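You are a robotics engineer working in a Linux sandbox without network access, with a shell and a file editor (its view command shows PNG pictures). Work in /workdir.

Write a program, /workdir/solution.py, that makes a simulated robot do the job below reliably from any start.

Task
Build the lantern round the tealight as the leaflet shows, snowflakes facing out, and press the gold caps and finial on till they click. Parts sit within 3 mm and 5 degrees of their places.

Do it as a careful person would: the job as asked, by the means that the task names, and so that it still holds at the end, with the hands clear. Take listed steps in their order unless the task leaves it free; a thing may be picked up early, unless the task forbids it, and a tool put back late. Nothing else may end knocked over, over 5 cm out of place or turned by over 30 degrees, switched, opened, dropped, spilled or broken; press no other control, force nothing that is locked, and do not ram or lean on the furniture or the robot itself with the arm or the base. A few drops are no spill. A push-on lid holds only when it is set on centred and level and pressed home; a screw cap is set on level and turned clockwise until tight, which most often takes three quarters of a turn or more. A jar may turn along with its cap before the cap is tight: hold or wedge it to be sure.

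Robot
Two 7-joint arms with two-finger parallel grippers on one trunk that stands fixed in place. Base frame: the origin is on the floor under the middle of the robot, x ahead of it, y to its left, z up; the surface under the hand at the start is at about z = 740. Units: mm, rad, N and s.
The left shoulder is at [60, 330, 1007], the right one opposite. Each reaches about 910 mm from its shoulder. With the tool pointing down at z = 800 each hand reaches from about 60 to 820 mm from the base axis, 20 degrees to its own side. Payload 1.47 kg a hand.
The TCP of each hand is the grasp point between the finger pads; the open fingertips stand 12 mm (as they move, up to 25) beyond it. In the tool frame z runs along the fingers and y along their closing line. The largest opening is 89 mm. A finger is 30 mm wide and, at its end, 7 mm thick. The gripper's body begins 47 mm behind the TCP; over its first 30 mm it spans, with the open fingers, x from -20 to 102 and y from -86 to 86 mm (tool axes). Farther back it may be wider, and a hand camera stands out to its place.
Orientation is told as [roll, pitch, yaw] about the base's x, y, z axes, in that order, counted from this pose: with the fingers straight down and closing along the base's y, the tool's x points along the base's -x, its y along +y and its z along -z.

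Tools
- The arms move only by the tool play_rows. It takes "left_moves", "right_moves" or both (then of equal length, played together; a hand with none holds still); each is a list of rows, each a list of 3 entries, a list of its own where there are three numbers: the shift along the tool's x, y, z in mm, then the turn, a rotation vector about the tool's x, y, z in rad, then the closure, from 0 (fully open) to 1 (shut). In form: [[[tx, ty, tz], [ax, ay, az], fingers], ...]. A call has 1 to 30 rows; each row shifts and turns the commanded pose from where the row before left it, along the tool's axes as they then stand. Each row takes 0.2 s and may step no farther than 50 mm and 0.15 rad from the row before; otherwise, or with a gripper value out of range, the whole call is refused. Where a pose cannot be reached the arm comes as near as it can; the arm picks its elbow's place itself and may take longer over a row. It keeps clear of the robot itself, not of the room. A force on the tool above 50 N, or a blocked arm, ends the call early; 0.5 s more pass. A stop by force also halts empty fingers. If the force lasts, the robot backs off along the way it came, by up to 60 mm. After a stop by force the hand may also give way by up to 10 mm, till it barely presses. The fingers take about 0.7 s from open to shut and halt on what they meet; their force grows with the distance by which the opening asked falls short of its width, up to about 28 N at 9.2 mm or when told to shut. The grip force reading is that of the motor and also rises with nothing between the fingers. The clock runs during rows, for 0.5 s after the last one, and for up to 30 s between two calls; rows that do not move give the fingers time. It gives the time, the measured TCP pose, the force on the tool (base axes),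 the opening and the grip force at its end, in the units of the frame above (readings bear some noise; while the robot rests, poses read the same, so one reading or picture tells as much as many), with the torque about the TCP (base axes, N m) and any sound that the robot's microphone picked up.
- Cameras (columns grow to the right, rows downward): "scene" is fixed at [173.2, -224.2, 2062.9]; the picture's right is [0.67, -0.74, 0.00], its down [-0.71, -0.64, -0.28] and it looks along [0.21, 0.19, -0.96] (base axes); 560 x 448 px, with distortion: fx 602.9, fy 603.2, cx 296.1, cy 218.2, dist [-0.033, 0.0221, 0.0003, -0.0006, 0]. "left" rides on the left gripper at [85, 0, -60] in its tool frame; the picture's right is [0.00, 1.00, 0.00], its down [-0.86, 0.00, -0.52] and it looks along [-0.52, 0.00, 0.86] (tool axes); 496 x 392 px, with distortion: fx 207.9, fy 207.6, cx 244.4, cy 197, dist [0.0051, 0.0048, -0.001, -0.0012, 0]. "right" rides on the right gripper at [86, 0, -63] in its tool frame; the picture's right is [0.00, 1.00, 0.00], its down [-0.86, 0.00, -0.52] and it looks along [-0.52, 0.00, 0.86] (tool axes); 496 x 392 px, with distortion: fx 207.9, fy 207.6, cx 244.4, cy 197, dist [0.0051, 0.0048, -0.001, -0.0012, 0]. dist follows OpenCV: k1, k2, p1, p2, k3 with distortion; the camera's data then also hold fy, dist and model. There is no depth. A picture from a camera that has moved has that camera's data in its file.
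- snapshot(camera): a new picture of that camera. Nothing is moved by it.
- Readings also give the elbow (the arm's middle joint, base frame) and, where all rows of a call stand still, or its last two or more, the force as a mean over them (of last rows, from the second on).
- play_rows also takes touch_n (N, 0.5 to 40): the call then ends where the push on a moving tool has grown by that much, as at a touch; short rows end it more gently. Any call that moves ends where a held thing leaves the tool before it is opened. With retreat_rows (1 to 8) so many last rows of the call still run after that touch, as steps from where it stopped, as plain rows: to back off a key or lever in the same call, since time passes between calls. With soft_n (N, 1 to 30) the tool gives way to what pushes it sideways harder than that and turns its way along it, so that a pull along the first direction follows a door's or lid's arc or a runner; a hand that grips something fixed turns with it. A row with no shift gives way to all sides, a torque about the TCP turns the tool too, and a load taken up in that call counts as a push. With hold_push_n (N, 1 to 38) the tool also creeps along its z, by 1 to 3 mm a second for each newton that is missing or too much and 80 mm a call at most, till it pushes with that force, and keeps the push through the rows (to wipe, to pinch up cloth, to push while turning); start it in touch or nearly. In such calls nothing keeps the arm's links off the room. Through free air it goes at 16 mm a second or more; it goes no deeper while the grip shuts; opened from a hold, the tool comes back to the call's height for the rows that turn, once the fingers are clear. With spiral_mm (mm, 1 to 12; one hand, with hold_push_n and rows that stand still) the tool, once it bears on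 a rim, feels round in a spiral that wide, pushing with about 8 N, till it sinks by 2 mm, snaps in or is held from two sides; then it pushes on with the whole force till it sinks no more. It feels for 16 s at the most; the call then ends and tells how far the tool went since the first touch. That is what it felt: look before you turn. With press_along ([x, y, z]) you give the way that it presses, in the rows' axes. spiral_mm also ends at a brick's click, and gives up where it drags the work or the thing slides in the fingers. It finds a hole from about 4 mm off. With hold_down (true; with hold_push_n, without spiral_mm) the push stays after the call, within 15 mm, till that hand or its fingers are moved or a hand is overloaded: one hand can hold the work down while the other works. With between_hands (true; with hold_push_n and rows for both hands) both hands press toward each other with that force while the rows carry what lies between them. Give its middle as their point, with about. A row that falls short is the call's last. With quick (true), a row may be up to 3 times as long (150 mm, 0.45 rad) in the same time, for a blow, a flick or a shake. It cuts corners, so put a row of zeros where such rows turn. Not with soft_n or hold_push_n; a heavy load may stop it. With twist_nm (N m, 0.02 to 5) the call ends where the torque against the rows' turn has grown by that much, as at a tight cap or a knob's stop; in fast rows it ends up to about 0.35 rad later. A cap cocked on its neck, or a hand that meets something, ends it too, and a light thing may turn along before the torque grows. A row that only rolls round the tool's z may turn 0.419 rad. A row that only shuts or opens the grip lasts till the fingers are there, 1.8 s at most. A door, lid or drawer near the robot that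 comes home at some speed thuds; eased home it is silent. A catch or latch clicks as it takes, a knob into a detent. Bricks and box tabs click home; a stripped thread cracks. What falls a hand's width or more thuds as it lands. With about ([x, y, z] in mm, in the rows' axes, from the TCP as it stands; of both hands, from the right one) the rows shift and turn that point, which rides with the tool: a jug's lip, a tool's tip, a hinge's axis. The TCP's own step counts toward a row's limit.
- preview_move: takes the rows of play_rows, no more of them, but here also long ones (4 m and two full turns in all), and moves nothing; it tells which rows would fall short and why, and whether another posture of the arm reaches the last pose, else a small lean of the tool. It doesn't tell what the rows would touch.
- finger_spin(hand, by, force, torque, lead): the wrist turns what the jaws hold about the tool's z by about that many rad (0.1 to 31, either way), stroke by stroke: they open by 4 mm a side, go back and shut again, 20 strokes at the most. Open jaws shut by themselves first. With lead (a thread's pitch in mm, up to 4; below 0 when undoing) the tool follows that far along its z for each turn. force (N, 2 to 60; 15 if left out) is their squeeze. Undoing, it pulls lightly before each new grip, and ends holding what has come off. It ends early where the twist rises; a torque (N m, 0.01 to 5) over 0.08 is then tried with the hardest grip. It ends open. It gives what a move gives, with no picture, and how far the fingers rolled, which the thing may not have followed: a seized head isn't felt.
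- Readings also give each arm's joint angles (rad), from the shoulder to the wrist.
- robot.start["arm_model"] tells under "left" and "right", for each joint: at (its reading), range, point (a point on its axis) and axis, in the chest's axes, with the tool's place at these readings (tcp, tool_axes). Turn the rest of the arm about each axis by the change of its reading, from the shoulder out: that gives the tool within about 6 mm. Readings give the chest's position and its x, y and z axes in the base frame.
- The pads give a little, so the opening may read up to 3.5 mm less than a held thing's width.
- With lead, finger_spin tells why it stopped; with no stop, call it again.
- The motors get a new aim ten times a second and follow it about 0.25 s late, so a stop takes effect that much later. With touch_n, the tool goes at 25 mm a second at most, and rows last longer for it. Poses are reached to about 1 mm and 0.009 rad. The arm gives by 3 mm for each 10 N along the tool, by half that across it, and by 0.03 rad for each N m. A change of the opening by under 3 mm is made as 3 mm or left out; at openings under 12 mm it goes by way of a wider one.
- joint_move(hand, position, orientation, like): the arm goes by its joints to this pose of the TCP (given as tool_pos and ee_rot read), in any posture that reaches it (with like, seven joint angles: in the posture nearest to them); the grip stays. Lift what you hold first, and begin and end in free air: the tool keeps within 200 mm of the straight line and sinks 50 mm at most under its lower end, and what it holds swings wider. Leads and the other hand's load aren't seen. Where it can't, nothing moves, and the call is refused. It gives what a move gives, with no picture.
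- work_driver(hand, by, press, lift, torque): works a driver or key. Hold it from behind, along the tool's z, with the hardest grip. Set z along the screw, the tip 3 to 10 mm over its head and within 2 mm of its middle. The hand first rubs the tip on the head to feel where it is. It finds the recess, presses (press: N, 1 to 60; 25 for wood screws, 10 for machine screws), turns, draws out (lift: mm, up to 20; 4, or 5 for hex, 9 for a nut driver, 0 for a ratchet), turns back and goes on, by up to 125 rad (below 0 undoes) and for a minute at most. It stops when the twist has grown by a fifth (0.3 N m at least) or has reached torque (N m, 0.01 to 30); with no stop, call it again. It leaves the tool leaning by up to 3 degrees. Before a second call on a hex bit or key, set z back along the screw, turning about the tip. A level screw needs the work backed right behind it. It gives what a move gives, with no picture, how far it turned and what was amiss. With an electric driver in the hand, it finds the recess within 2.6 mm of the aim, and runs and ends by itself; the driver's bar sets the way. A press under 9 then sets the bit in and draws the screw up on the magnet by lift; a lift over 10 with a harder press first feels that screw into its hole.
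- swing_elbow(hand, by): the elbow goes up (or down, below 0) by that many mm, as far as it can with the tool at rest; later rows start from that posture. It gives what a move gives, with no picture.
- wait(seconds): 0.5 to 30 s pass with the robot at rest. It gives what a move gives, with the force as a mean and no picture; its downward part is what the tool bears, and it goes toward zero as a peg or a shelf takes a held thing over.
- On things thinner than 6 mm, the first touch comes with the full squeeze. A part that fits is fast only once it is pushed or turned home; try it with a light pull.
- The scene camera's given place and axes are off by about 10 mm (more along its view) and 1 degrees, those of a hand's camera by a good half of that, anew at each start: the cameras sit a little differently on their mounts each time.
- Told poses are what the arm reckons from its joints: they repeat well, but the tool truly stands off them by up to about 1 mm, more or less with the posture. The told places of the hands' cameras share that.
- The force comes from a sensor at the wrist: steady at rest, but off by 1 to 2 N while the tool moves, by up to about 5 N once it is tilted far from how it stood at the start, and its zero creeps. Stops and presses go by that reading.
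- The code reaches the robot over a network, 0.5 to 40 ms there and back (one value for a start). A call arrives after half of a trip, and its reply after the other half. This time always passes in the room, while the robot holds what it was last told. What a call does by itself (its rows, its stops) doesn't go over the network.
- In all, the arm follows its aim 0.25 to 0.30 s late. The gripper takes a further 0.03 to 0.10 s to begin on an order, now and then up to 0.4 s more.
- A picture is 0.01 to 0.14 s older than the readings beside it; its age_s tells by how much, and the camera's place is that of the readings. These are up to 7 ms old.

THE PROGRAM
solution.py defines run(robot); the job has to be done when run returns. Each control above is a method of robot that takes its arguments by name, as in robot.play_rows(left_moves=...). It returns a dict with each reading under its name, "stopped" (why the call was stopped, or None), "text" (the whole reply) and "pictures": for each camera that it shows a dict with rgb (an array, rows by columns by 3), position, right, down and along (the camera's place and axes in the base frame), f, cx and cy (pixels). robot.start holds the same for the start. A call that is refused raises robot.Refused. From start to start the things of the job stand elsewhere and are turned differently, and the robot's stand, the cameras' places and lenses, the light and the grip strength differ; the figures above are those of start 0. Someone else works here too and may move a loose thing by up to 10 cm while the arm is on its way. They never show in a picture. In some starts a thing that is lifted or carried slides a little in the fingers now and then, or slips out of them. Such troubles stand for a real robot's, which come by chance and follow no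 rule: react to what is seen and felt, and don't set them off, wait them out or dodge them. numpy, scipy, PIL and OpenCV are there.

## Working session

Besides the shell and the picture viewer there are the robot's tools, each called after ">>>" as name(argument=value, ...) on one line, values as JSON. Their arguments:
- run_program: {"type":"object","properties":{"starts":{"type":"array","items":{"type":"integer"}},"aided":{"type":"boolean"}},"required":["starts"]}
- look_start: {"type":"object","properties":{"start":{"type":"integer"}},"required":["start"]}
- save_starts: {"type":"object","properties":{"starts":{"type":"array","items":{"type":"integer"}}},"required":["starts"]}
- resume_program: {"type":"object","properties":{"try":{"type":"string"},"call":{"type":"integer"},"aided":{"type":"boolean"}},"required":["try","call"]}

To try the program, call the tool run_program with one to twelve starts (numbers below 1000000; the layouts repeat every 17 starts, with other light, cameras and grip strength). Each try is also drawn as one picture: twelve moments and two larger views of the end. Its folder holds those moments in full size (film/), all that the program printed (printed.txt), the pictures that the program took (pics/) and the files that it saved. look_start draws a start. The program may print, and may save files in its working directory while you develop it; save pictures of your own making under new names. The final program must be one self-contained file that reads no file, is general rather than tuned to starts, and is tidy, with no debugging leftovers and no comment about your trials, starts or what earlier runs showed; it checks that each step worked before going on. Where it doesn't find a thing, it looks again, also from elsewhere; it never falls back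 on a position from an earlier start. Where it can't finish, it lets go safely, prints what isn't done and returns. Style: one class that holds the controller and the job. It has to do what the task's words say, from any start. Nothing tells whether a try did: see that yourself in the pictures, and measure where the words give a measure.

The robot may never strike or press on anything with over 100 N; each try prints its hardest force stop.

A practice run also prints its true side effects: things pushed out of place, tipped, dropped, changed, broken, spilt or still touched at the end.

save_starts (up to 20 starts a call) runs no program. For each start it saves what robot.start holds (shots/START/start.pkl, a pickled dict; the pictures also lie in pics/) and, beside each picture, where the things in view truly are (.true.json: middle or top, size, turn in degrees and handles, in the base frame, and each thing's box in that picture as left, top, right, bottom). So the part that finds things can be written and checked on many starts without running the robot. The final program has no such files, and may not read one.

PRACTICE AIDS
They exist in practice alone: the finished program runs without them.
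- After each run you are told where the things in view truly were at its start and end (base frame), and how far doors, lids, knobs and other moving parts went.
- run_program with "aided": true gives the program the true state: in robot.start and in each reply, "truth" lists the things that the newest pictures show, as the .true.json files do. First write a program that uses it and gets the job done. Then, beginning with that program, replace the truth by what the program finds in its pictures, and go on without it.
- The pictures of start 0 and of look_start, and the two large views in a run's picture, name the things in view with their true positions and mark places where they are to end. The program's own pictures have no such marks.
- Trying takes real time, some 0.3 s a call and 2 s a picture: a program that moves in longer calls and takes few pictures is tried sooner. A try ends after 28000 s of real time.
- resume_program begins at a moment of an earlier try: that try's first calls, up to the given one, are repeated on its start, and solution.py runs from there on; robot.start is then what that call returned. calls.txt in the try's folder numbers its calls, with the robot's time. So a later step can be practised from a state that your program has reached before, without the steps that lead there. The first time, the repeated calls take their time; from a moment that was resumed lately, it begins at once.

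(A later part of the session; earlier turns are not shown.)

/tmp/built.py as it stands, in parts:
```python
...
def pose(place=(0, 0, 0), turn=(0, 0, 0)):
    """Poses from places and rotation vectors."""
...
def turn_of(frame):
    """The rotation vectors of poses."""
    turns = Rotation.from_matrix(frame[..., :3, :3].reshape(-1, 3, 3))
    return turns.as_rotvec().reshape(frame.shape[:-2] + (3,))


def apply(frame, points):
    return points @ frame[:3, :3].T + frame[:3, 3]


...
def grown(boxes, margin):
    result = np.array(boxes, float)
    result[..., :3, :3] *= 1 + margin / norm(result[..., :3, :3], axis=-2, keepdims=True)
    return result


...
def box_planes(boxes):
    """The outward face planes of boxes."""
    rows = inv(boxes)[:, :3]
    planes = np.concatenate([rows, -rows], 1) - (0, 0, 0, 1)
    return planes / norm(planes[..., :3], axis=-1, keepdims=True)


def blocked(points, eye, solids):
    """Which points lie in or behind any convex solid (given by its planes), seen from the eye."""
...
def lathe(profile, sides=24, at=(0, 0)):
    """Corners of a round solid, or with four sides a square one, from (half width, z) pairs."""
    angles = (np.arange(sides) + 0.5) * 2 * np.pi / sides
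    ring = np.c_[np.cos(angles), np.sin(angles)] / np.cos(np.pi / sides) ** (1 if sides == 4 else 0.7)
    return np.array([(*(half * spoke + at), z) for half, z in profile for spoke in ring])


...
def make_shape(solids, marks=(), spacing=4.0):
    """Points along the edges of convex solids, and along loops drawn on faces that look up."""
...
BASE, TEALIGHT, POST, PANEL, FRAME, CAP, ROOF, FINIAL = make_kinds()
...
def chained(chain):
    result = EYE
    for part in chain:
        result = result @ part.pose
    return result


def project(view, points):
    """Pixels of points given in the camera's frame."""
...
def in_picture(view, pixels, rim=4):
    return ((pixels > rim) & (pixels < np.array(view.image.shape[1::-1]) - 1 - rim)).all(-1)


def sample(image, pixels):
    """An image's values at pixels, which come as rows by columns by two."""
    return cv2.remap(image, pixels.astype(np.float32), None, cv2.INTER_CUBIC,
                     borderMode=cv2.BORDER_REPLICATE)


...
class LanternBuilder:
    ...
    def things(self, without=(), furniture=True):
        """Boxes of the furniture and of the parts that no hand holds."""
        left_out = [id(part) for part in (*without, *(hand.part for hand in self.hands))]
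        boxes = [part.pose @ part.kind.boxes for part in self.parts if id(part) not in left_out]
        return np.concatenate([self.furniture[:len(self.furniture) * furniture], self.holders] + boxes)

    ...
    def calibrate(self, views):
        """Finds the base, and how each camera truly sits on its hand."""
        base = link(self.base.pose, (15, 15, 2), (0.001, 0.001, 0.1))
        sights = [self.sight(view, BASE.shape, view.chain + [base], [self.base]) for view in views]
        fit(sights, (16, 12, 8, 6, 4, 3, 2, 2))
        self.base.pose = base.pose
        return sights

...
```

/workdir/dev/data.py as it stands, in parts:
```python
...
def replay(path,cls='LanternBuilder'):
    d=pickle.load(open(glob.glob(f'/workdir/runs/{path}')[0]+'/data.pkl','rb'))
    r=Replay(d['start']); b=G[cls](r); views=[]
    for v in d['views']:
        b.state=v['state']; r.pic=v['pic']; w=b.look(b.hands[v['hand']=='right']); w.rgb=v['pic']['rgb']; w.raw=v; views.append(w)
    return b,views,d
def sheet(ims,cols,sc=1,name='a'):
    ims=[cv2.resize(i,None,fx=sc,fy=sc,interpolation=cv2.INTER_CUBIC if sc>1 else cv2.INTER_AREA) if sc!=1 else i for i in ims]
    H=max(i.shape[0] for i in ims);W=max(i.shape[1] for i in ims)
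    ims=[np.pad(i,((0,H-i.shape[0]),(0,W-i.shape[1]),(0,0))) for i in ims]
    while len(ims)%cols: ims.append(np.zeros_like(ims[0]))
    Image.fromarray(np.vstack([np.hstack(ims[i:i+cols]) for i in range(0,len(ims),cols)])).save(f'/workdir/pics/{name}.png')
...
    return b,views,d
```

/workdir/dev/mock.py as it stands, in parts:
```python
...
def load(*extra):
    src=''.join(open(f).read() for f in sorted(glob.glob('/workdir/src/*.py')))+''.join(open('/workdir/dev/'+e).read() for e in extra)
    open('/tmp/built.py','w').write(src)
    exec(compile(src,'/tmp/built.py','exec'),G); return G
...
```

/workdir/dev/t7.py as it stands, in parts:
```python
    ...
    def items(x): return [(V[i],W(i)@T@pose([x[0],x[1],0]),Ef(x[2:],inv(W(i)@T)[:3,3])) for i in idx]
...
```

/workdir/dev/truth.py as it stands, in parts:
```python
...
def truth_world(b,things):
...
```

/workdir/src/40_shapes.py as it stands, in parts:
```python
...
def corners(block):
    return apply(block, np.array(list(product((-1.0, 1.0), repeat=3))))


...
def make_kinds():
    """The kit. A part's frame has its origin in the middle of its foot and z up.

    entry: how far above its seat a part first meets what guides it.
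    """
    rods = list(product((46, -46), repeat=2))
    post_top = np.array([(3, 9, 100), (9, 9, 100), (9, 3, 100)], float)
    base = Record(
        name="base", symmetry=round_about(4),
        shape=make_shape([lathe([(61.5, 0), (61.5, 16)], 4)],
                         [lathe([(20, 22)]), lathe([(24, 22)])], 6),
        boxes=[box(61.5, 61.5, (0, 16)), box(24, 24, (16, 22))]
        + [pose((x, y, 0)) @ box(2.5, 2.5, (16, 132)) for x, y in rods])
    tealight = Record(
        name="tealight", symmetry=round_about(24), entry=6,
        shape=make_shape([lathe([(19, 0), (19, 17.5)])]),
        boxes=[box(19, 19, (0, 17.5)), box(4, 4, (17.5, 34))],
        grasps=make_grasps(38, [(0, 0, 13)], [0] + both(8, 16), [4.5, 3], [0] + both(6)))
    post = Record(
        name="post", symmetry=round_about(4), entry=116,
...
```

>>> run_program(starts=[10,11,12,13,14,15,16], aided=true)

```text
start 10: the program ran to its end; ended at 112 s after 56 calls; force stops 0; side effects: none; picture: runs/012_start10/film.png
truly, at the start (base frame, mm): battery tealight middle [491.0, 96.0, 765.0], turned 75.0 degrees; grooved post middle [505.0, 330.0, 798.0], turned -90.0 degrees; snowflake panel middle [639.0, 305.0, 798.0], turned -90.0 degrees; grooved post middle [505.0, 275.0, 798.0], turned -90.0 degrees; snowflake panel middle [639.0, 190.0, 798.0], turned -90.0 degrees; grooved post middle [505.0, 220.0, 798.0], turned -90.0 degrees; snowflake panel middle [729.0, 305.0, 798.0], turned -90.0 degrees; grooved post middle [505.0, 165.0, 798.0], turned -90.0 degrees; snowflake panel middle [729.0, 190.0, 798.0], turned -90.0 degrees; crown frame middle [695.0, -136.0, 759.0], turned 175.0 degrees; lantern roof middle [705.0, -260.0, 774.0], turned -90.0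 degrees; corner cap middle [455.0, -151.0, 756.0], turned 171.0 degrees; corner cap middle [638.0, -224.0, 756.0], turned -32.0 degrees; corner cap middle [591.0, -100.0, 756.0], turned -67.0 degrees; corner cap middle [495.0, -255.0, 756.0], turned -90.0 degrees; pointed finial middle [785.0, -85.0, 758.0], turned -77.0 degrees
truly, at the end (base frame, mm): battery tealight middle [491.0, 96.0, 765.0], turned 75.0 degrees; grooved post middle [505.0, 330.0, 798.0], turned -90.0 degrees; snowflake panel middle [639.0, 305.0, 798.0], turned -90.0 degrees; grooved post middle [505.0, 275.0, 798.0], turned -90.0 degrees; snowflake panel middle [639.0, 190.0, 798.0], turned -90.0 degrees; grooved post middle [505.0, 220.0, 798.0], turned -90.0 degrees; snowflake panel middle [729.0, 305.0, 798.0], turned -90.0 degrees; grooved post middle [505.0, 165.0, 798.0], turned -90.0 degrees; snowflake panel middle [729.0, 190.0, 798.0], turned -90.0 degrees; crown frame middle [695.0, -136.0, 759.0], turned 175.0 degrees; lantern roof middle [705.0, -260.0, 774.0], turned -90.0 degrees; corner cap middle [455.0, -151.0, 756.0], turned 171.0 degrees; corner cap middle [638.0, -224.0, 756.0], turned -32.0 degrees; corner cap middle [591.0, -100.0, 756.0], turned -67.0 degrees; corner cap middle [495.0, -255.0, 756.0], turned -90.0 degrees; pointed finial middle [785.0, -85.0, 758.0], turned -77.0 degrees

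start 11: the program ran to its end; ended at 104 s after 56 calls; force stops 0; side effects: none; picture: runs/012_start11/film.png
truly, at the start (base frame, mm): battery tealight middle [544.0, 13.0, 765.0], turned 139.0 degrees; grooved post middle [555.0, 230.0, 798.0], turned -90.0 degrees; snowflake panel middle [689.0, 205.0, 798.0], turned -90.0 degrees; grooved post middle [555.0, 175.0, 798.0], turned -90.0 degrees; snowflake panel middle [689.0, 90.0, 798.0], turned -90.0 degrees; grooved post middle [555.0, 120.0, 798.0], turned -90.0 degrees; snowflake panel middle [779.0, 205.0, 798.0], turned -90.0 degrees; grooved post middle [555.0, 65.0, 798.0], turned -90.0 degrees; snowflake panel middle [779.0, 90.0, 798.0], turned -90.0 degrees; crown frame middle [755.0, -230.0, 759.0], turned -90.0 degrees; lantern roof middle [755.0, -360.0, 774.0], turned -90.0 degrees; corner cap middle [617.0, -316.0, 756.0], turned -89.0 degrees; corner cap middle [481.0, -179.0, 748.0], turned -112.0 degrees; corner cap middle [595.0, -210.0, 756.0], turned -180.0 degrees; corner cap middle [545.0, -355.0, 756.0], turned -90.0 degrees; pointed finial middle [561.0, -444.0, 749.0], turned 169.0 degrees
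truly, at the end (base frame, mm): battery tealight middle [544.0, 13.0, 765.0], turned 139.0 degrees; grooved post middle [555.0, 230.0, 798.0], turned -90.0 degrees; snowflake panel middle [689.0, 205.0, 798.0], turned -90.0 degrees; grooved post middle [555.0, 175.0, 798.0], turned -90.0 degrees; snowflake panel middle [689.0, 90.0, 798.0], turned -90.0 degrees; grooved post middle [555.0, 120.0, 798.0], turned -90.0 degrees; snowflake panel middle [779.0, 205.0, 798.0], turned -90.0 degrees; grooved post middle [555.0, 65.0, 798.0], turned -90.0 degrees; snowflake panel middle [779.0, 90.0, 798.0], turned -90.0 degrees; crown frame middle [755.0, -230.0, 759.0], turned -90.0 degrees; lantern roof middle [755.0, -360.0, 774.0], turned -90.0 degrees; corner cap middle [617.0, -316.0, 756.0], turned -89.0 degrees; corner cap middle [481.0, -179.0, 748.0], turned -112.0 degrees; corner cap middle [595.0, -210.0, 756.0], turned -180.0 degrees; corner cap middle [545.0, -355.0, 756.0], turned -90.0 degrees; pointed finial middle [561.0, -444.0, 749.0], turned 169.0 degrees
{'name': 'lantern base', 'centre': [710.0, -70.0, 814.0], 'size': [124.0, 124.0, 132.0], 'yaw': -90.0, 'tilt': 0, 'foot_top_z': [748.0, 880.0]} [710. -70. 748.]

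start 12: the program ran to its end; ended at 111 s after 55 calls; force stops 0; side effects: none; picture: runs/012_start12/film.png
truly, at the start (base frame, mm): battery tealight middle [436.0, 44.0, 765.0], turned 67.0 degrees; grooved post middle [455.0, 280.0, 798.0], turned -90.0 degrees; snowflake panel middle [589.0, 255.0, 798.0], turned -90.0 degrees; grooved post middle [455.0, 225.0, 798.0], turned -90.0 degrees; snowflake panel middle [589.0, 140.0, 798.0], turned -90.0 degrees; grooved post middle [455.0, 170.0, 798.0], turned -90.0 degrees; snowflake panel middle [679.0, 255.0, 798.0], turned -90.0 degrees; grooved post middle [455.0, 115.0, 798.0], turned -90.0 degrees; snowflake panel middle [679.0, 140.0, 798.0], turned -90.0 degrees; crown frame middle [665.0, -179.0, 759.0], turned -26.0 degrees; lantern roof middle [655.0, -310.0, 774.0], turned -90.0 degrees; corner cap middle [514.0, 159.0, 756.0], turned -177.0 degrees; corner cap middle [500.0, -130.0, 756.0], turned -99.0 degrees; corner cap middle [525.0, -357.0, 756.0], turned 10.0 degrees; corner cap middle [445.0, -305.0, 756.0], turned -90.0 degrees; pointed finial middle [406.0, -270.0, 758.0], turned -53.0 degrees
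truly, at the end (base frame, mm): snowflake panel middle [589.0, 255.0, 798.0], turned -90.0 degrees; snowflake panel middle [589.0, 140.0, 798.0], turned -90.0 degrees; snowflake panel middle [679.0, 255.0, 798.0], turned -90.0 degrees; snowflake panel middle [679.0, 140.0, 798.0], turned -90.0 degrees; crown frame middle [665.0, -179.0, 759.0], turned -26.0 degrees; lantern roof middle [655.0, -310.0, 774.0], turned -90.0 degrees; corner cap middle [514.0, 159.0, 756.0], turned -177.0 degrees; corner cap middle [500.0, -130.0, 756.0], turned -99.0 degrees; corner cap middle [445.0, -305.0, 756.0], turned -90.0 degrees; pointed finial middle [406.0, -270.0, 758.0], turned -53.0 degrees
{'name': 'lantern base', 'centre': [610.0, -20.0, 814.0], 'size': [124.0, 124.0, 132.0], 'yaw': -90.0, 'tilt': 0, 'foot_top_z': [748.0, 880.0]} [610. -20. 748.]

start 13: the program ran to its end; ended at 111 s after 53 calls; force stops 0; side effects: none; picture: runs/012_start13/film.png
truly, at the start (base frame, mm): battery tealight middle [493.0, -51.0, 765.0], turned -176.0 degrees; grooved post middle [505.0, 180.0, 798.0], turned -90.0 degrees; snowflake panel middle [639.0, 155.0, 798.0], turned -90.0 degrees; grooved post middle [505.0, 125.0, 798.0], turned -90.0 degrees; snowflake panel middle [639.0, 40.0, 798.0], turned -90.0 degrees; grooved post middle [505.0, 70.0, 798.0], turned -90.0 degrees; snowflake panel middle [729.0, 155.0, 798.0], turned -90.0 degrees; grooved post middle [505.0, 15.0, 798.0], turned -90.0 degrees; snowflake panel middle [729.0, 40.0, 798.0], turned -90.0 degrees; crown frame middle [705.0, -280.0, 759.0], turned -90.0 degrees; lantern roof middle [705.0, -410.0, 774.0], turned -90.0 degrees; corner cap middle [465.0, -452.0, 756.0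], turned -151.0 degrees; corner cap middle [505.0, -357.0, 756.0], turned 46.0 degrees; corner cap middle [614.0, -339.0, 756.0], turned 11.0 degrees; corner cap middle [495.0, -405.0, 756.0], turned -90.0 degrees; pointed finial middle [463.0, -296.0, 758.0], turned -178.0 degrees
truly, at the end (base frame, mm): battery tealight middle [493.0, -51.0, 765.0], turned -176.0 degrees; grooved post middle [505.0, 180.0, 798.0], turned -90.0 degrees; snowflake panel middle [639.0, 155.0, 798.0], turned -90.0 degrees; grooved post middle [505.0, 125.0, 798.0], turned -90.0 degrees; snowflake panel middle [639.0, 40.0, 798.0], turned -90.0 degrees; grooved post middle [505.0, 70.0, 798.0], turned -90.0 degrees; snowflake panel middle [729.0, 155.0, 798.0], turned -90.0 degrees; grooved post middle [505.0, 15.0, 798.0], turned -90.0 degrees; snowflake panel middle [729.0, 40.0, 798.0], turned -90.0 degrees; crown frame middle [705.0, -280.0, 759.0], turned -90.0 degrees; lantern roof middle [705.0, -410.0, 774.0], turned -90.0 degrees; corner cap middle [465.0, -452.0, 756.0], turned -151.0 degrees; corner cap middle [505.0, -357.0, 756.0], turned 46.0 degrees; corner cap middle [614.0, -339.0, 756.0], turned 11.0 degrees; corner cap middle [495.0, -405.0, 756.0], turned -90.0 degrees; pointed finial middle [463.0, -296.0, 758.0], turned -178.0 degrees

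start 14: the program ran to its end; ended at 108 s after 53 calls; force stops 0; side effects: none; picture: runs/012_start14/film.png
truly, at the start (base frame, mm): battery tealight middle [401.0, 68.0, 765.0], turned -83.0 degrees; grooved post middle [355.0, 230.0, 798.0], turned -90.0 degrees; snowflake panel middle [489.0, 205.0, 798.0], turned -90.0 degrees; grooved post middle [355.0, 175.0, 798.0], turned -90.0 degrees; snowflake panel middle [489.0, 90.0, 798.0], turned -90.0 degrees; grooved post middle [355.0, 120.0, 798.0], turned -90.0 degrees; snowflake panel middle [579.0, 205.0, 798.0], turned -90.0 degrees; grooved post middle [355.0, 65.0, 798.0], turned -90.0 degrees; snowflake panel middle [579.0, 90.0, 798.0], turned -90.0 degrees; crown frame middle [527.0, -221.0, 759.0], turned 112.0 degrees; lantern roof middle [555.0, -360.0, 774.0], turned -90.0 degrees; corner cap middle [397.0, -202.0, 756.0], turned 7.0 degrees; corner cap middle [320.0, -21.0, 756.0], turned 155.0 degrees; corner cap middle [309.0, -234.0, 756.0], turned 164.0 degrees; corner cap middle [345.0, -355.0, 756.0], turned -90.0 degrees; pointed finial middle [277.0, -334.0, 749.0], turned -165.0 degrees
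truly, at the end (base frame, mm): battery tealight middle [401.0, 68.0, 765.0], turned -83.0 degrees; snowflake panel middle [489.0, 205.0, 798.0], turned -90.0 degrees; snowflake panel middle [489.0, 90.0, 798.0], turned -90.0 degrees; snowflake panel middle [579.0, 205.0, 798.0], turned -90.0 degrees; snowflake panel middle [579.0, 90.0, 798.0], turned -90.0 degrees; crown frame middle [527.0, -221.0, 759.0], turned 112.0 degrees; lantern roof middle [555.0, -360.0, 774.0], turned -90.0 degrees; corner cap middle [397.0, -202.0, 756.0], turned 7.0 degrees; corner cap middle [320.0, -21.0, 756.0], turned 155.0 degrees; corner cap middle [309.0, -234.0, 756.0], turned 164.0 degrees; corner cap middle [345.0, -355.0, 756.0], turned -90.0 degrees; pointed finial middle [277.0, -334.0, 749.0], turned -165.0 degrees
{'name': 'lantern base', 'centre': [510.0, -70.0, 814.0], 'size': [124.0, 124.0, 132.0], 'yaw': -90.0, 'tilt': 0, 'foot_top_z': [748.0, 880.0]} [510. -70. 748.]

start 15: the program ran to its end; ended at 108 s after 55 calls; force stops 0; side effects: none; picture: runs/012_start15/film.png
truly, at the start (base frame, mm): battery tealight middle [411.0, -34.0, 765.0], turned 75.0 degrees; grooved post middle [405.0, 180.0, 798.0], turned -90.0 degrees; snowflake panel middle [539.0, 155.0, 798.0], turned -90.0 degrees; grooved post middle [405.0, 125.0, 798.0], turned -90.0 degrees; snowflake panel middle [539.0, 40.0, 798.0], turned -90.0 degrees; grooved post middle [405.0, 70.0, 798.0], turned -90.0 degrees; snowflake panel middle [629.0, 155.0, 798.0], turned -90.0 degrees; grooved post middle [405.0, 15.0, 798.0], turned -90.0 degrees; snowflake panel middle [629.0, 40.0, 798.0], turned -90.0 degrees; crown frame middle [589.0, -266.0, 759.0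], turned 89.0 degrees; lantern roof middle [605.0, -410.0, 774.0], turned -90.0 degrees; corner cap middle [333.0, -132.0, 748.0], turned -118.0 degrees; corner cap middle [492.0, -268.0, 756.0], turned 118.0 degrees; corner cap middle [354.0, -227.0, 756.0], turned -93.0 degrees; corner cap middle [395.0, -405.0, 756.0], turned -90.0 degrees; pointed finial middle [677.0, -387.0, 758.0], turned 47.0 degrees
truly, at the end (base frame, mm): battery tealight middle [411.0, -34.0, 765.0], turned 75.0 degrees; grooved post middle [405.0, 180.0, 798.0], turned -90.0 degrees; snowflake panel middle [539.0, 155.0, 798.0], turned -90.0 degrees; grooved post middle [405.0, 125.0, 798.0], turned -90.0 degrees; snowflake panel middle [539.0, 40.0, 798.0], turned -90.0 degrees; grooved post middle [405.0, 70.0, 798.0], turned -90.0 degrees; snowflake panel middle [629.0, 155.0, 798.0], turned -90.0 degrees; grooved post middle [405.0, 15.0, 798.0], turned -90.0 degrees; snowflake panel middle [629.0, 40.0, 798.0], turned -90.0 degrees; crown frame middle [589.0, -266.0, 759.0], turned 89.0 degrees; lantern roof middle [605.0, -410.0, 774.0], turned -90.0 degrees; corner cap middle [333.0, -132.0, 748.0], turned -118.0 degrees; corner cap middle [492.0, -268.0, 756.0], turned 118.0 degrees; corner cap middle [354.0, -227.0, 756.0], turned -93.0 degrees; corner cap middle [395.0, -405.0, 756.0], turned -90.0 degrees; pointed finial middle [677.0, -387.0, 758.0], turned 47.0 degrees

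start 16: the program ran to its end; ended at 106 s after 53 calls; force stops 0; side effects: none; picture: runs/012_start16/film.png
truly, at the start (base frame, mm): battery tealight middle [512.0, 81.0, 765.0], turned 149.0 degrees; grooved post middle [505.0, 330.0, 798.0], turned -90.0 degrees; snowflake panel middle [639.0, 305.0, 798.0], turned -90.0 degrees; grooved post middle [505.0, 275.0, 798.0], turned -90.0 degrees; snowflake panel middle [639.0, 190.0, 798.0], turned -90.0 degrees; grooved post middle [505.0, 220.0, 798.0], turned -90.0 degrees; snowflake panel middle [729.0, 305.0, 798.0], turned -90.0 degrees; grooved post middle [505.0, 165.0, 798.0], turned -90.0 degrees; snowflake panel middle [729.0, 190.0, 798.0], turned -90.0 degrees; crown frame middle [705.0, -130.0, 759.0], turned -90.0 degrees; lantern roof middle [705.0, -260.0, 774.0], turned -90.0 degrees; corner cap middle [559.0, -139.0, 756.0], turned 175.0 degrees; corner cap middle [639.0, -293.0, 756.0], turned -180.0 degrees; corner cap middle [786.0, -182.0, 756.0], turned -87.0 degrees; corner cap middle [495.0, -255.0, 756.0], turned -90.0 degrees; pointed finial middle [466.0, 17.0, 758.0], turned -16.0 degrees
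truly, at the end (base frame, mm): battery tealight middle [512.0, 81.0, 765.0], turned 149.0 degrees; grooved post middle [505.0, 330.0, 798.0], turned -90.0 degrees; snowflake panel middle [639.0, 305.0, 798.0], turned -90.0 degrees; grooved post middle [505.0, 275.0, 798.0], turned -90.0 degrees; snowflake panel middle [639.0, 190.0, 798.0], turned -90.0 degrees; grooved post middle [505.0, 220.0, 798.0], turned -90.0 degrees; snowflake panel middle [729.0, 305.0, 798.0], turned -90.0 degrees; grooved post middle [505.0, 165.0, 798.0], turned -90.0 degrees; snowflake panel middle [729.0, 190.0, 798.0], turned -90.0 degrees; crown frame middle [705.0, -130.0, 759.0], turned -90.0 degrees; lantern roof middle [705.0, -260.0, 774.0], turned -90.0 degrees; corner cap middle [559.0, -139.0, 756.0], turned 175.0 degrees; corner cap middle [639.0, -293.0, 756.0], turned -180.0 degrees; corner cap middle [786.0, -182.0, 756.0], turned -87.0 degrees; corner cap middle [495.0, -255.0, 756.0], turned -90.0 degrees; pointed finial middle [466.0, 17.0, 758.0], turned -16.0 degrees
```

```bash
cd /workdir/dev; cat >> data.py <<'E'
def runof(k): return ('010' if k<2 else '011' if k<10 else '012')+f'_start{k}'
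def calibrated(k):
    b,views,d=replay(runof(k)); c=pickle.load(open('/workdir/dev/cals.pkl','rb'))[k]
    for h,T in zip(b.hands,c): h.camera.pose=h.camera.prior=T; h.camera.sigma=h.camera.sigma*0
    return b,views,d
E
cat > t.py <<'E'
from data import *
globals().update(load('truth.py'))
cals={}
for half in (62,61.5):
  BASE.shape=make_shape([lathe([(half, 0), (half, 16)], 4)],[lathe([(20, 22)]), lathe([(24, 22)])], 6)
  E=[]
  for k in range(17):
    b,views,d=replay(runof(k)); truth_world(b,d['truth']); true=b.base.pose.copy()
    b.base.pose=true@pose((6,-7,0),(0,0,0.04)); b.parts=[b.base]; b.holders=b.holders[:0]
    S=b.calibrate(views[8:]); cals[k]=[h.camera.pose for h in b.hands]
    e=np.r_[(inv(true)@b.base.pose)[:3,3],turn_of(b.base.pose)[2]*1000]; E.append(e)
    if half==61.5: print(k,e,'%.2f'%min(s.support.mean() for s in S),[(inv(h.camera.pose)[:3,3]-inv(h.camera.prior)[:3,3]).round(1).tolist() for h in b.hands])
  print(half,np.mean(E,0),np.std(E,0))
pickle.dump(cals,open('cals.pkl','wb'))
E
python t.py
```

```text
62 [0.13 0.48 0.07 0.85] [0.23 0.39 0.32 1.07]
0 [0.24 0.23 0.32 0.54] 0.79 [[7.9, -3.7, -15.3], [-0.3, 2.8, -1.4]]
1 [ 0.58  0.76 -0.01  1.35] 0.81 [[0.3, -5.1, 7.7], [-3.9, 3.5, 3.5]]
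2 [0.12 0.32 0.2  2.17] 0.82 [[-0.8, -2.6, 6.0], [-2.8, 1.5, 8.8]]
3 [ 0.13  0.42 -0.23  1.65] 0.69 [[3.0, -1.1, -11.7], [-4.4, -2.0, 3.5]]
4 [ 0.28  0.16 -0.44  0.28] 0.81 [[-4.4, 1.4, 0.1], [12.7, 0.8, -12.9]]
5 [0.04 0.   0.05 1.15] 0.81 [[0.8, -1.8, -7.3], [2.1, 1.2, 1.4]]
6 [-0.15  0.21  0.36  1.65] 0.79 [[-4.3, 3.1, 2.3], [-1.5, -5.2, 4.6]]
7 [-0.2   0.89 -0.1   0.3 ] 0.80 [[-10.5, 2.8, 7.5], [-2.3, 0.2, 4.6]]
8 [0.08 1.09 0.57 0.92] 0.81 [[0.9, -3.7, -0.3], [4.0, -2.3, 9.7]]
9 [ 0.12  1.14 -0.45  2.66] 0.79 [[2.3, 1.0, -6.2], [-1.6, 1.4, -7.4]]
10 [-0.01  0.56 -0.31 -0.42] 0.81 [[-2.7, -4.3, 8.9], [-4.5, -0.2, 3.5]]
11 [ 0.12  0.67  0.38 -1.08] 0.82 [[-0.0, -0.5, -11.8], [0.2, -0.6, 8.9]]
12 [-0.28  0.36 -0.28  0.5 ] 0.79 [[-3.1, 4.4, 2.9], [1.2, -2.2, 2.2]]
13 [ 0.23 -0.37  0.2  -0.45] 0.71 [[-4.1, 2.2, 7.2], [-0.3, 2.0, 8.1]]
14 [ 0.52  0.14  0.09 -0.27] 0.82 [[-3.9, -1.6, 1.5], [5.8, -6.0, -9.3]]
15 [0.4  0.54 0.57 2.79] 0.82 [[-0.7, -4.3, 1.2], [-1.3, 1.9, 0.6]]
16 [0.07 0.79 0.26 2.85] 0.76 [[-0.7, -0.8, 4.5], [1.8, 0.3, -1.6]]
61.5 [0.14 0.47 0.07 0.98] [0.22 0.39 0.32 1.17]
```

```bash
cd /workdir/dev; sed -i 's/lathe(\[(61.5, 0), (61.5, 16)\], 4)/lathe([(62, 0), (62, 16)], 4)/; s/box(61.5, 61.5, (0, 16))/box(62, 62, (0, 16))/' ../src/40_shapes.py; cat > t.py <<'E'
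from data import *
import warnings; warnings.simplefilter('ignore')
globals().update(load('truth.py'))
def ortho(views,z,xs,ys):
    P=np.stack(np.broadcast_arrays(xs[:,None],ys[None],z),-1).astype(float); out=[]
    for v in views:
        C=chained(v.chain); Pc=apply(C,P); uv=project(v,Pc); ok=in_picture(v,uv)&(Pc[...,2]>30)
        mask=np.zeros(v.image.shape[:2],np.uint8)
        for bx in v.bodies[:12]:
            c=apply(C,corners(bx)); 
            cv2.fillConvexPoly(mask,cv2.convexHull(project(v,c).astype(np.int32)),1)
        ok&=cv2.remap(mask,uv.astype(np.float32),None,cv2.INTER_NEAREST)==0
        im=sample(v.image,uv); im[~ok]=np.nan; out.append(im)
    return np.array(out)
ims=[]
for k in (0,2,6,8,10,11,14,4):
    b,views,d=calibrated(k); truth_world(b,d['truth']); c=b.base.pose[:3,3]
    O=ortho(views,748,np.arange(c[0]+230,c[0]-280,-1.6),np.arange(c[1]+420,c[1]-420,-1.6))
    ims.append((255*np.nan_to_num(np.nanmedian(O,0)).clip(0,1)**(0.8/2.2)).astype(np.uint8))
sheet(ims,3)
E
python t.py
```

```text
(no output)
```

View /workdir/pics/a.png

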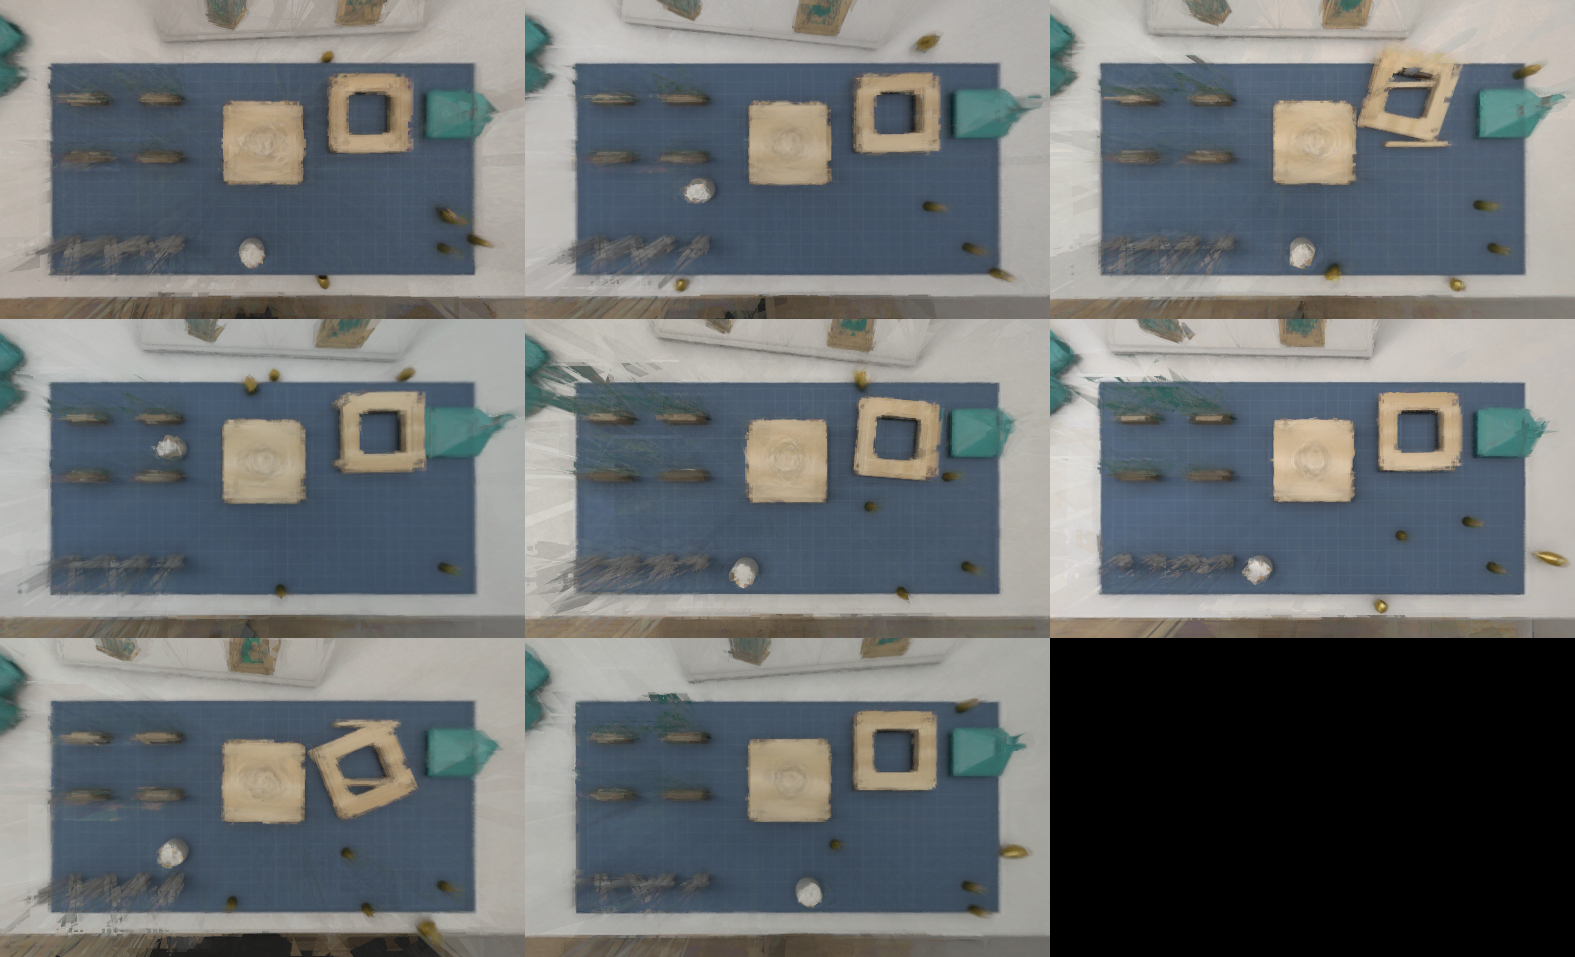

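```bash
cd /workdir/dev
cat > t.py <<'E'
from data import *
globals().update(load('truth.py'))
import collections
D=collections.defaultdict(list)
def white(views):
    px=np.concatenate([v.image[:230:3,::3].reshape(-1,3) for v in views]); l=np.log(px+1e-3); ch=l-l.mean(1,keepdims=True)
    ok=(abs(ch).max(1)<0.3)&(l.mean(1)>np.percentile(l.mean(1),60)); return np.median(px[ok],0)
for k in range(17):
    b,views,d=calibrated(k); truth_world(b,d['truth']); B=b.base.pose
    W={h.name:white([v for v in views[:8] if v.hand is h]) for h in b.hands}
    if k<6: print(k,W)
    def add(n,P,own=None):
        for v in views:
            C=chained(v.chain); Pc=apply(C,np.array(P,float).reshape(-1,3)); uv=project(v,Pc); ok=in_picture(v,uv)&(Pc[:,2]>30)
            cov=np.concatenate([v.bodies,grown(b.things([own] if own else [],furniture=False),2)])
            ok&=~blocked(Pc,np.zeros(3),box_planes(C@cov))
            if ok.any(): D[n].append(sample(cv2.GaussianBlur(v.image,(0,0),0.7),uv[None])[0][ok]/W[v.hand.name])
    add('mat',apply(B,np.array([(-100,y,0.) for y in range(-300,300,40)])))
    add('table',apply(B,np.array([(x,-400,-8.) for x in range(-200,100,40)]+[(-232,y,-8.) for y in range(-300,300,60)])))
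    add('base',apply(B,np.array([(x,y,16.) for x in (-35,35) for y in(-35,0,35)])),b.base)
    for p in b.parts:
        n=p.kind.name; P={'tealight':[(10,0,17),(-10,0,17),(0,10,17)],'post':[(0,0,z) for z in(10,30,50,70)],'panel':[(x,0,z) for x in(-25,0,25) for z in (30,60,80)],'crown frame':[(46,0,6),(0,46,6)],'roof':[(20,0,15),(-20,0,15),(0,20,15),(0,0,38)],'cap':[(0,0,8),(0,0,12)],'finial':[(0,0,10),(0,0,15)]}.get(n)
        if P: add(n,apply(p.pose,np.array(P,float)),p)
        if n=='post': add('posttop',apply(p.pose,np.array([(6,6,100),(-6,-6,100.)])),p)
        if n=='tealight': add('flame',apply(p.pose,np.array([(0,0,25.)])),p)
im=np.zeros((700,900,3),np.uint8); cols=[(80,120,255),(255,255,255),(255,200,130),(255,0,255),(255,0,0),(150,150,150),(0,255,255),(0,255,0),(200,150,80),(0,150,100),(255,255,0),(255,140,0)]
for (n,x),c in zip(D.items(),cols):
    x=np.concatenate(x).clip(0)+0.004; u=np.log(x[:,0]/x[:,1]); v=np.log(x[:,2]/x[:,1]); L=x[:,1]
    print('%-12s'%n,'r/g',np.percentile(u,[3,25,50,75,97]),'b/g',np.percentile(v,[3,25,50,75,97]),'L',np.percentile(L,[3,25,50,75,97]))
E
python t.py
```

```text
0 {'left': array([0.39, 0.34, 0.3 ], dtype=float32), 'right': array([0.42, 0.39, 0.35], dtype=float32)}
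1 {'left': array([0.44, 0.43, 0.4 ], dtype=float32), 'right': array([0.46, 0.43, 0.39], dtype=float32)}
2 {'left': array([0.45, 0.43, 0.41], dtype=float32), 'right': array([0.38, 0.37, 0.35], dtype=float32)}
3 {'left': array([0.5 , 0.44, 0.39], dtype=float32), 'right': array([0.31, 0.31, 0.28], dtype=float32)}
4 {'left': array([0.39, 0.39, 0.36], dtype=float32), 'right': array([0.3 , 0.29, 0.27], dtype=float32)}
5 {'left': array([0.74, 0.72, 0.67], dtype=float32), 'right': array([0.31, 0.32, 0.31], dtype=float32)}
mat          r/g [-0.6  -0.56 -0.54 -0.52 -0.48] b/g [0.5  0.54 0.56 0.57 0.6 ] L [0.09 0.12 0.14 0.17 0.22]
table        r/g [-0.03 -0.01 -0.    0.01  0.03] b/g [-0.05 -0.02 -0.    0.01  0.03] L [0.64 0.78 0.91 1.05 1.34]
base         r/g [-0.07  0.24  0.26  0.28  0.32] b/g [-0.58 -0.51 -0.45 -0.4   0.11] L [0.09 0.59 0.75 0.91 1.14]
tealight     r/g [-0.02  0.    0.01  0.03  0.43] b/g [-0.91 -0.06 -0.04 -0.03 -0.  ] L [0.45 0.88 1.12 1.39 1.82]
flame        r/g [0.2  0.37 0.47 0.5  0.54] b/g [-1.26 -1.18 -1.09 -0.74 -0.33] L [0.19 0.34 0.42 0.52 0.68]
post         r/g [-0.08 -0.05 -0.03 -0.01  0.03] b/g [-0.07 -0.03 -0.01  0.01  0.06] L [0.08 0.17 0.24 0.33 0.63]
posttop      r/g [-0.05 -0.02 -0.01 -0.    0.02] b/g [-0.02 -0.    0.01  0.02  0.08] L [0.69 0.98 1.15 1.34 1.79]
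panel        r/g [-1.52 -0.89 -0.46 -0.05  0.05] b/g [-0.16 -0.08 -0.03  0.    0.07] L [0.08 0.12 0.16 0.32 0.76]
crown frame  r/g [0.23 0.26 0.3  0.34 0.39] b/g [-0.68 -0.62 -0.54 -0.47 -0.38] L [0.4  0.62 0.74 0.85 1.1 ]
roof         r/g [-2.1  -1.81 -1.42 -1.14 -0.94] b/g [-0.07 -0.03 -0.01  0.01  0.04] L [0.12 0.24 0.39 0.46 0.62]
cap          r/g [0.02 0.34 0.4  0.44 0.5 ] b/g [-1.94 -1.72 -1.52 -1.23 -0.62] L [0.08 0.13 0.2  0.35 2.06]
finial       r/g [0.1  0.26 0.36 0.44 0.51] b/g [-2.02 -1.79 -1.5  -1.17 -0.83] L [0.12 0.26 0.46 0.88 1.84]
```

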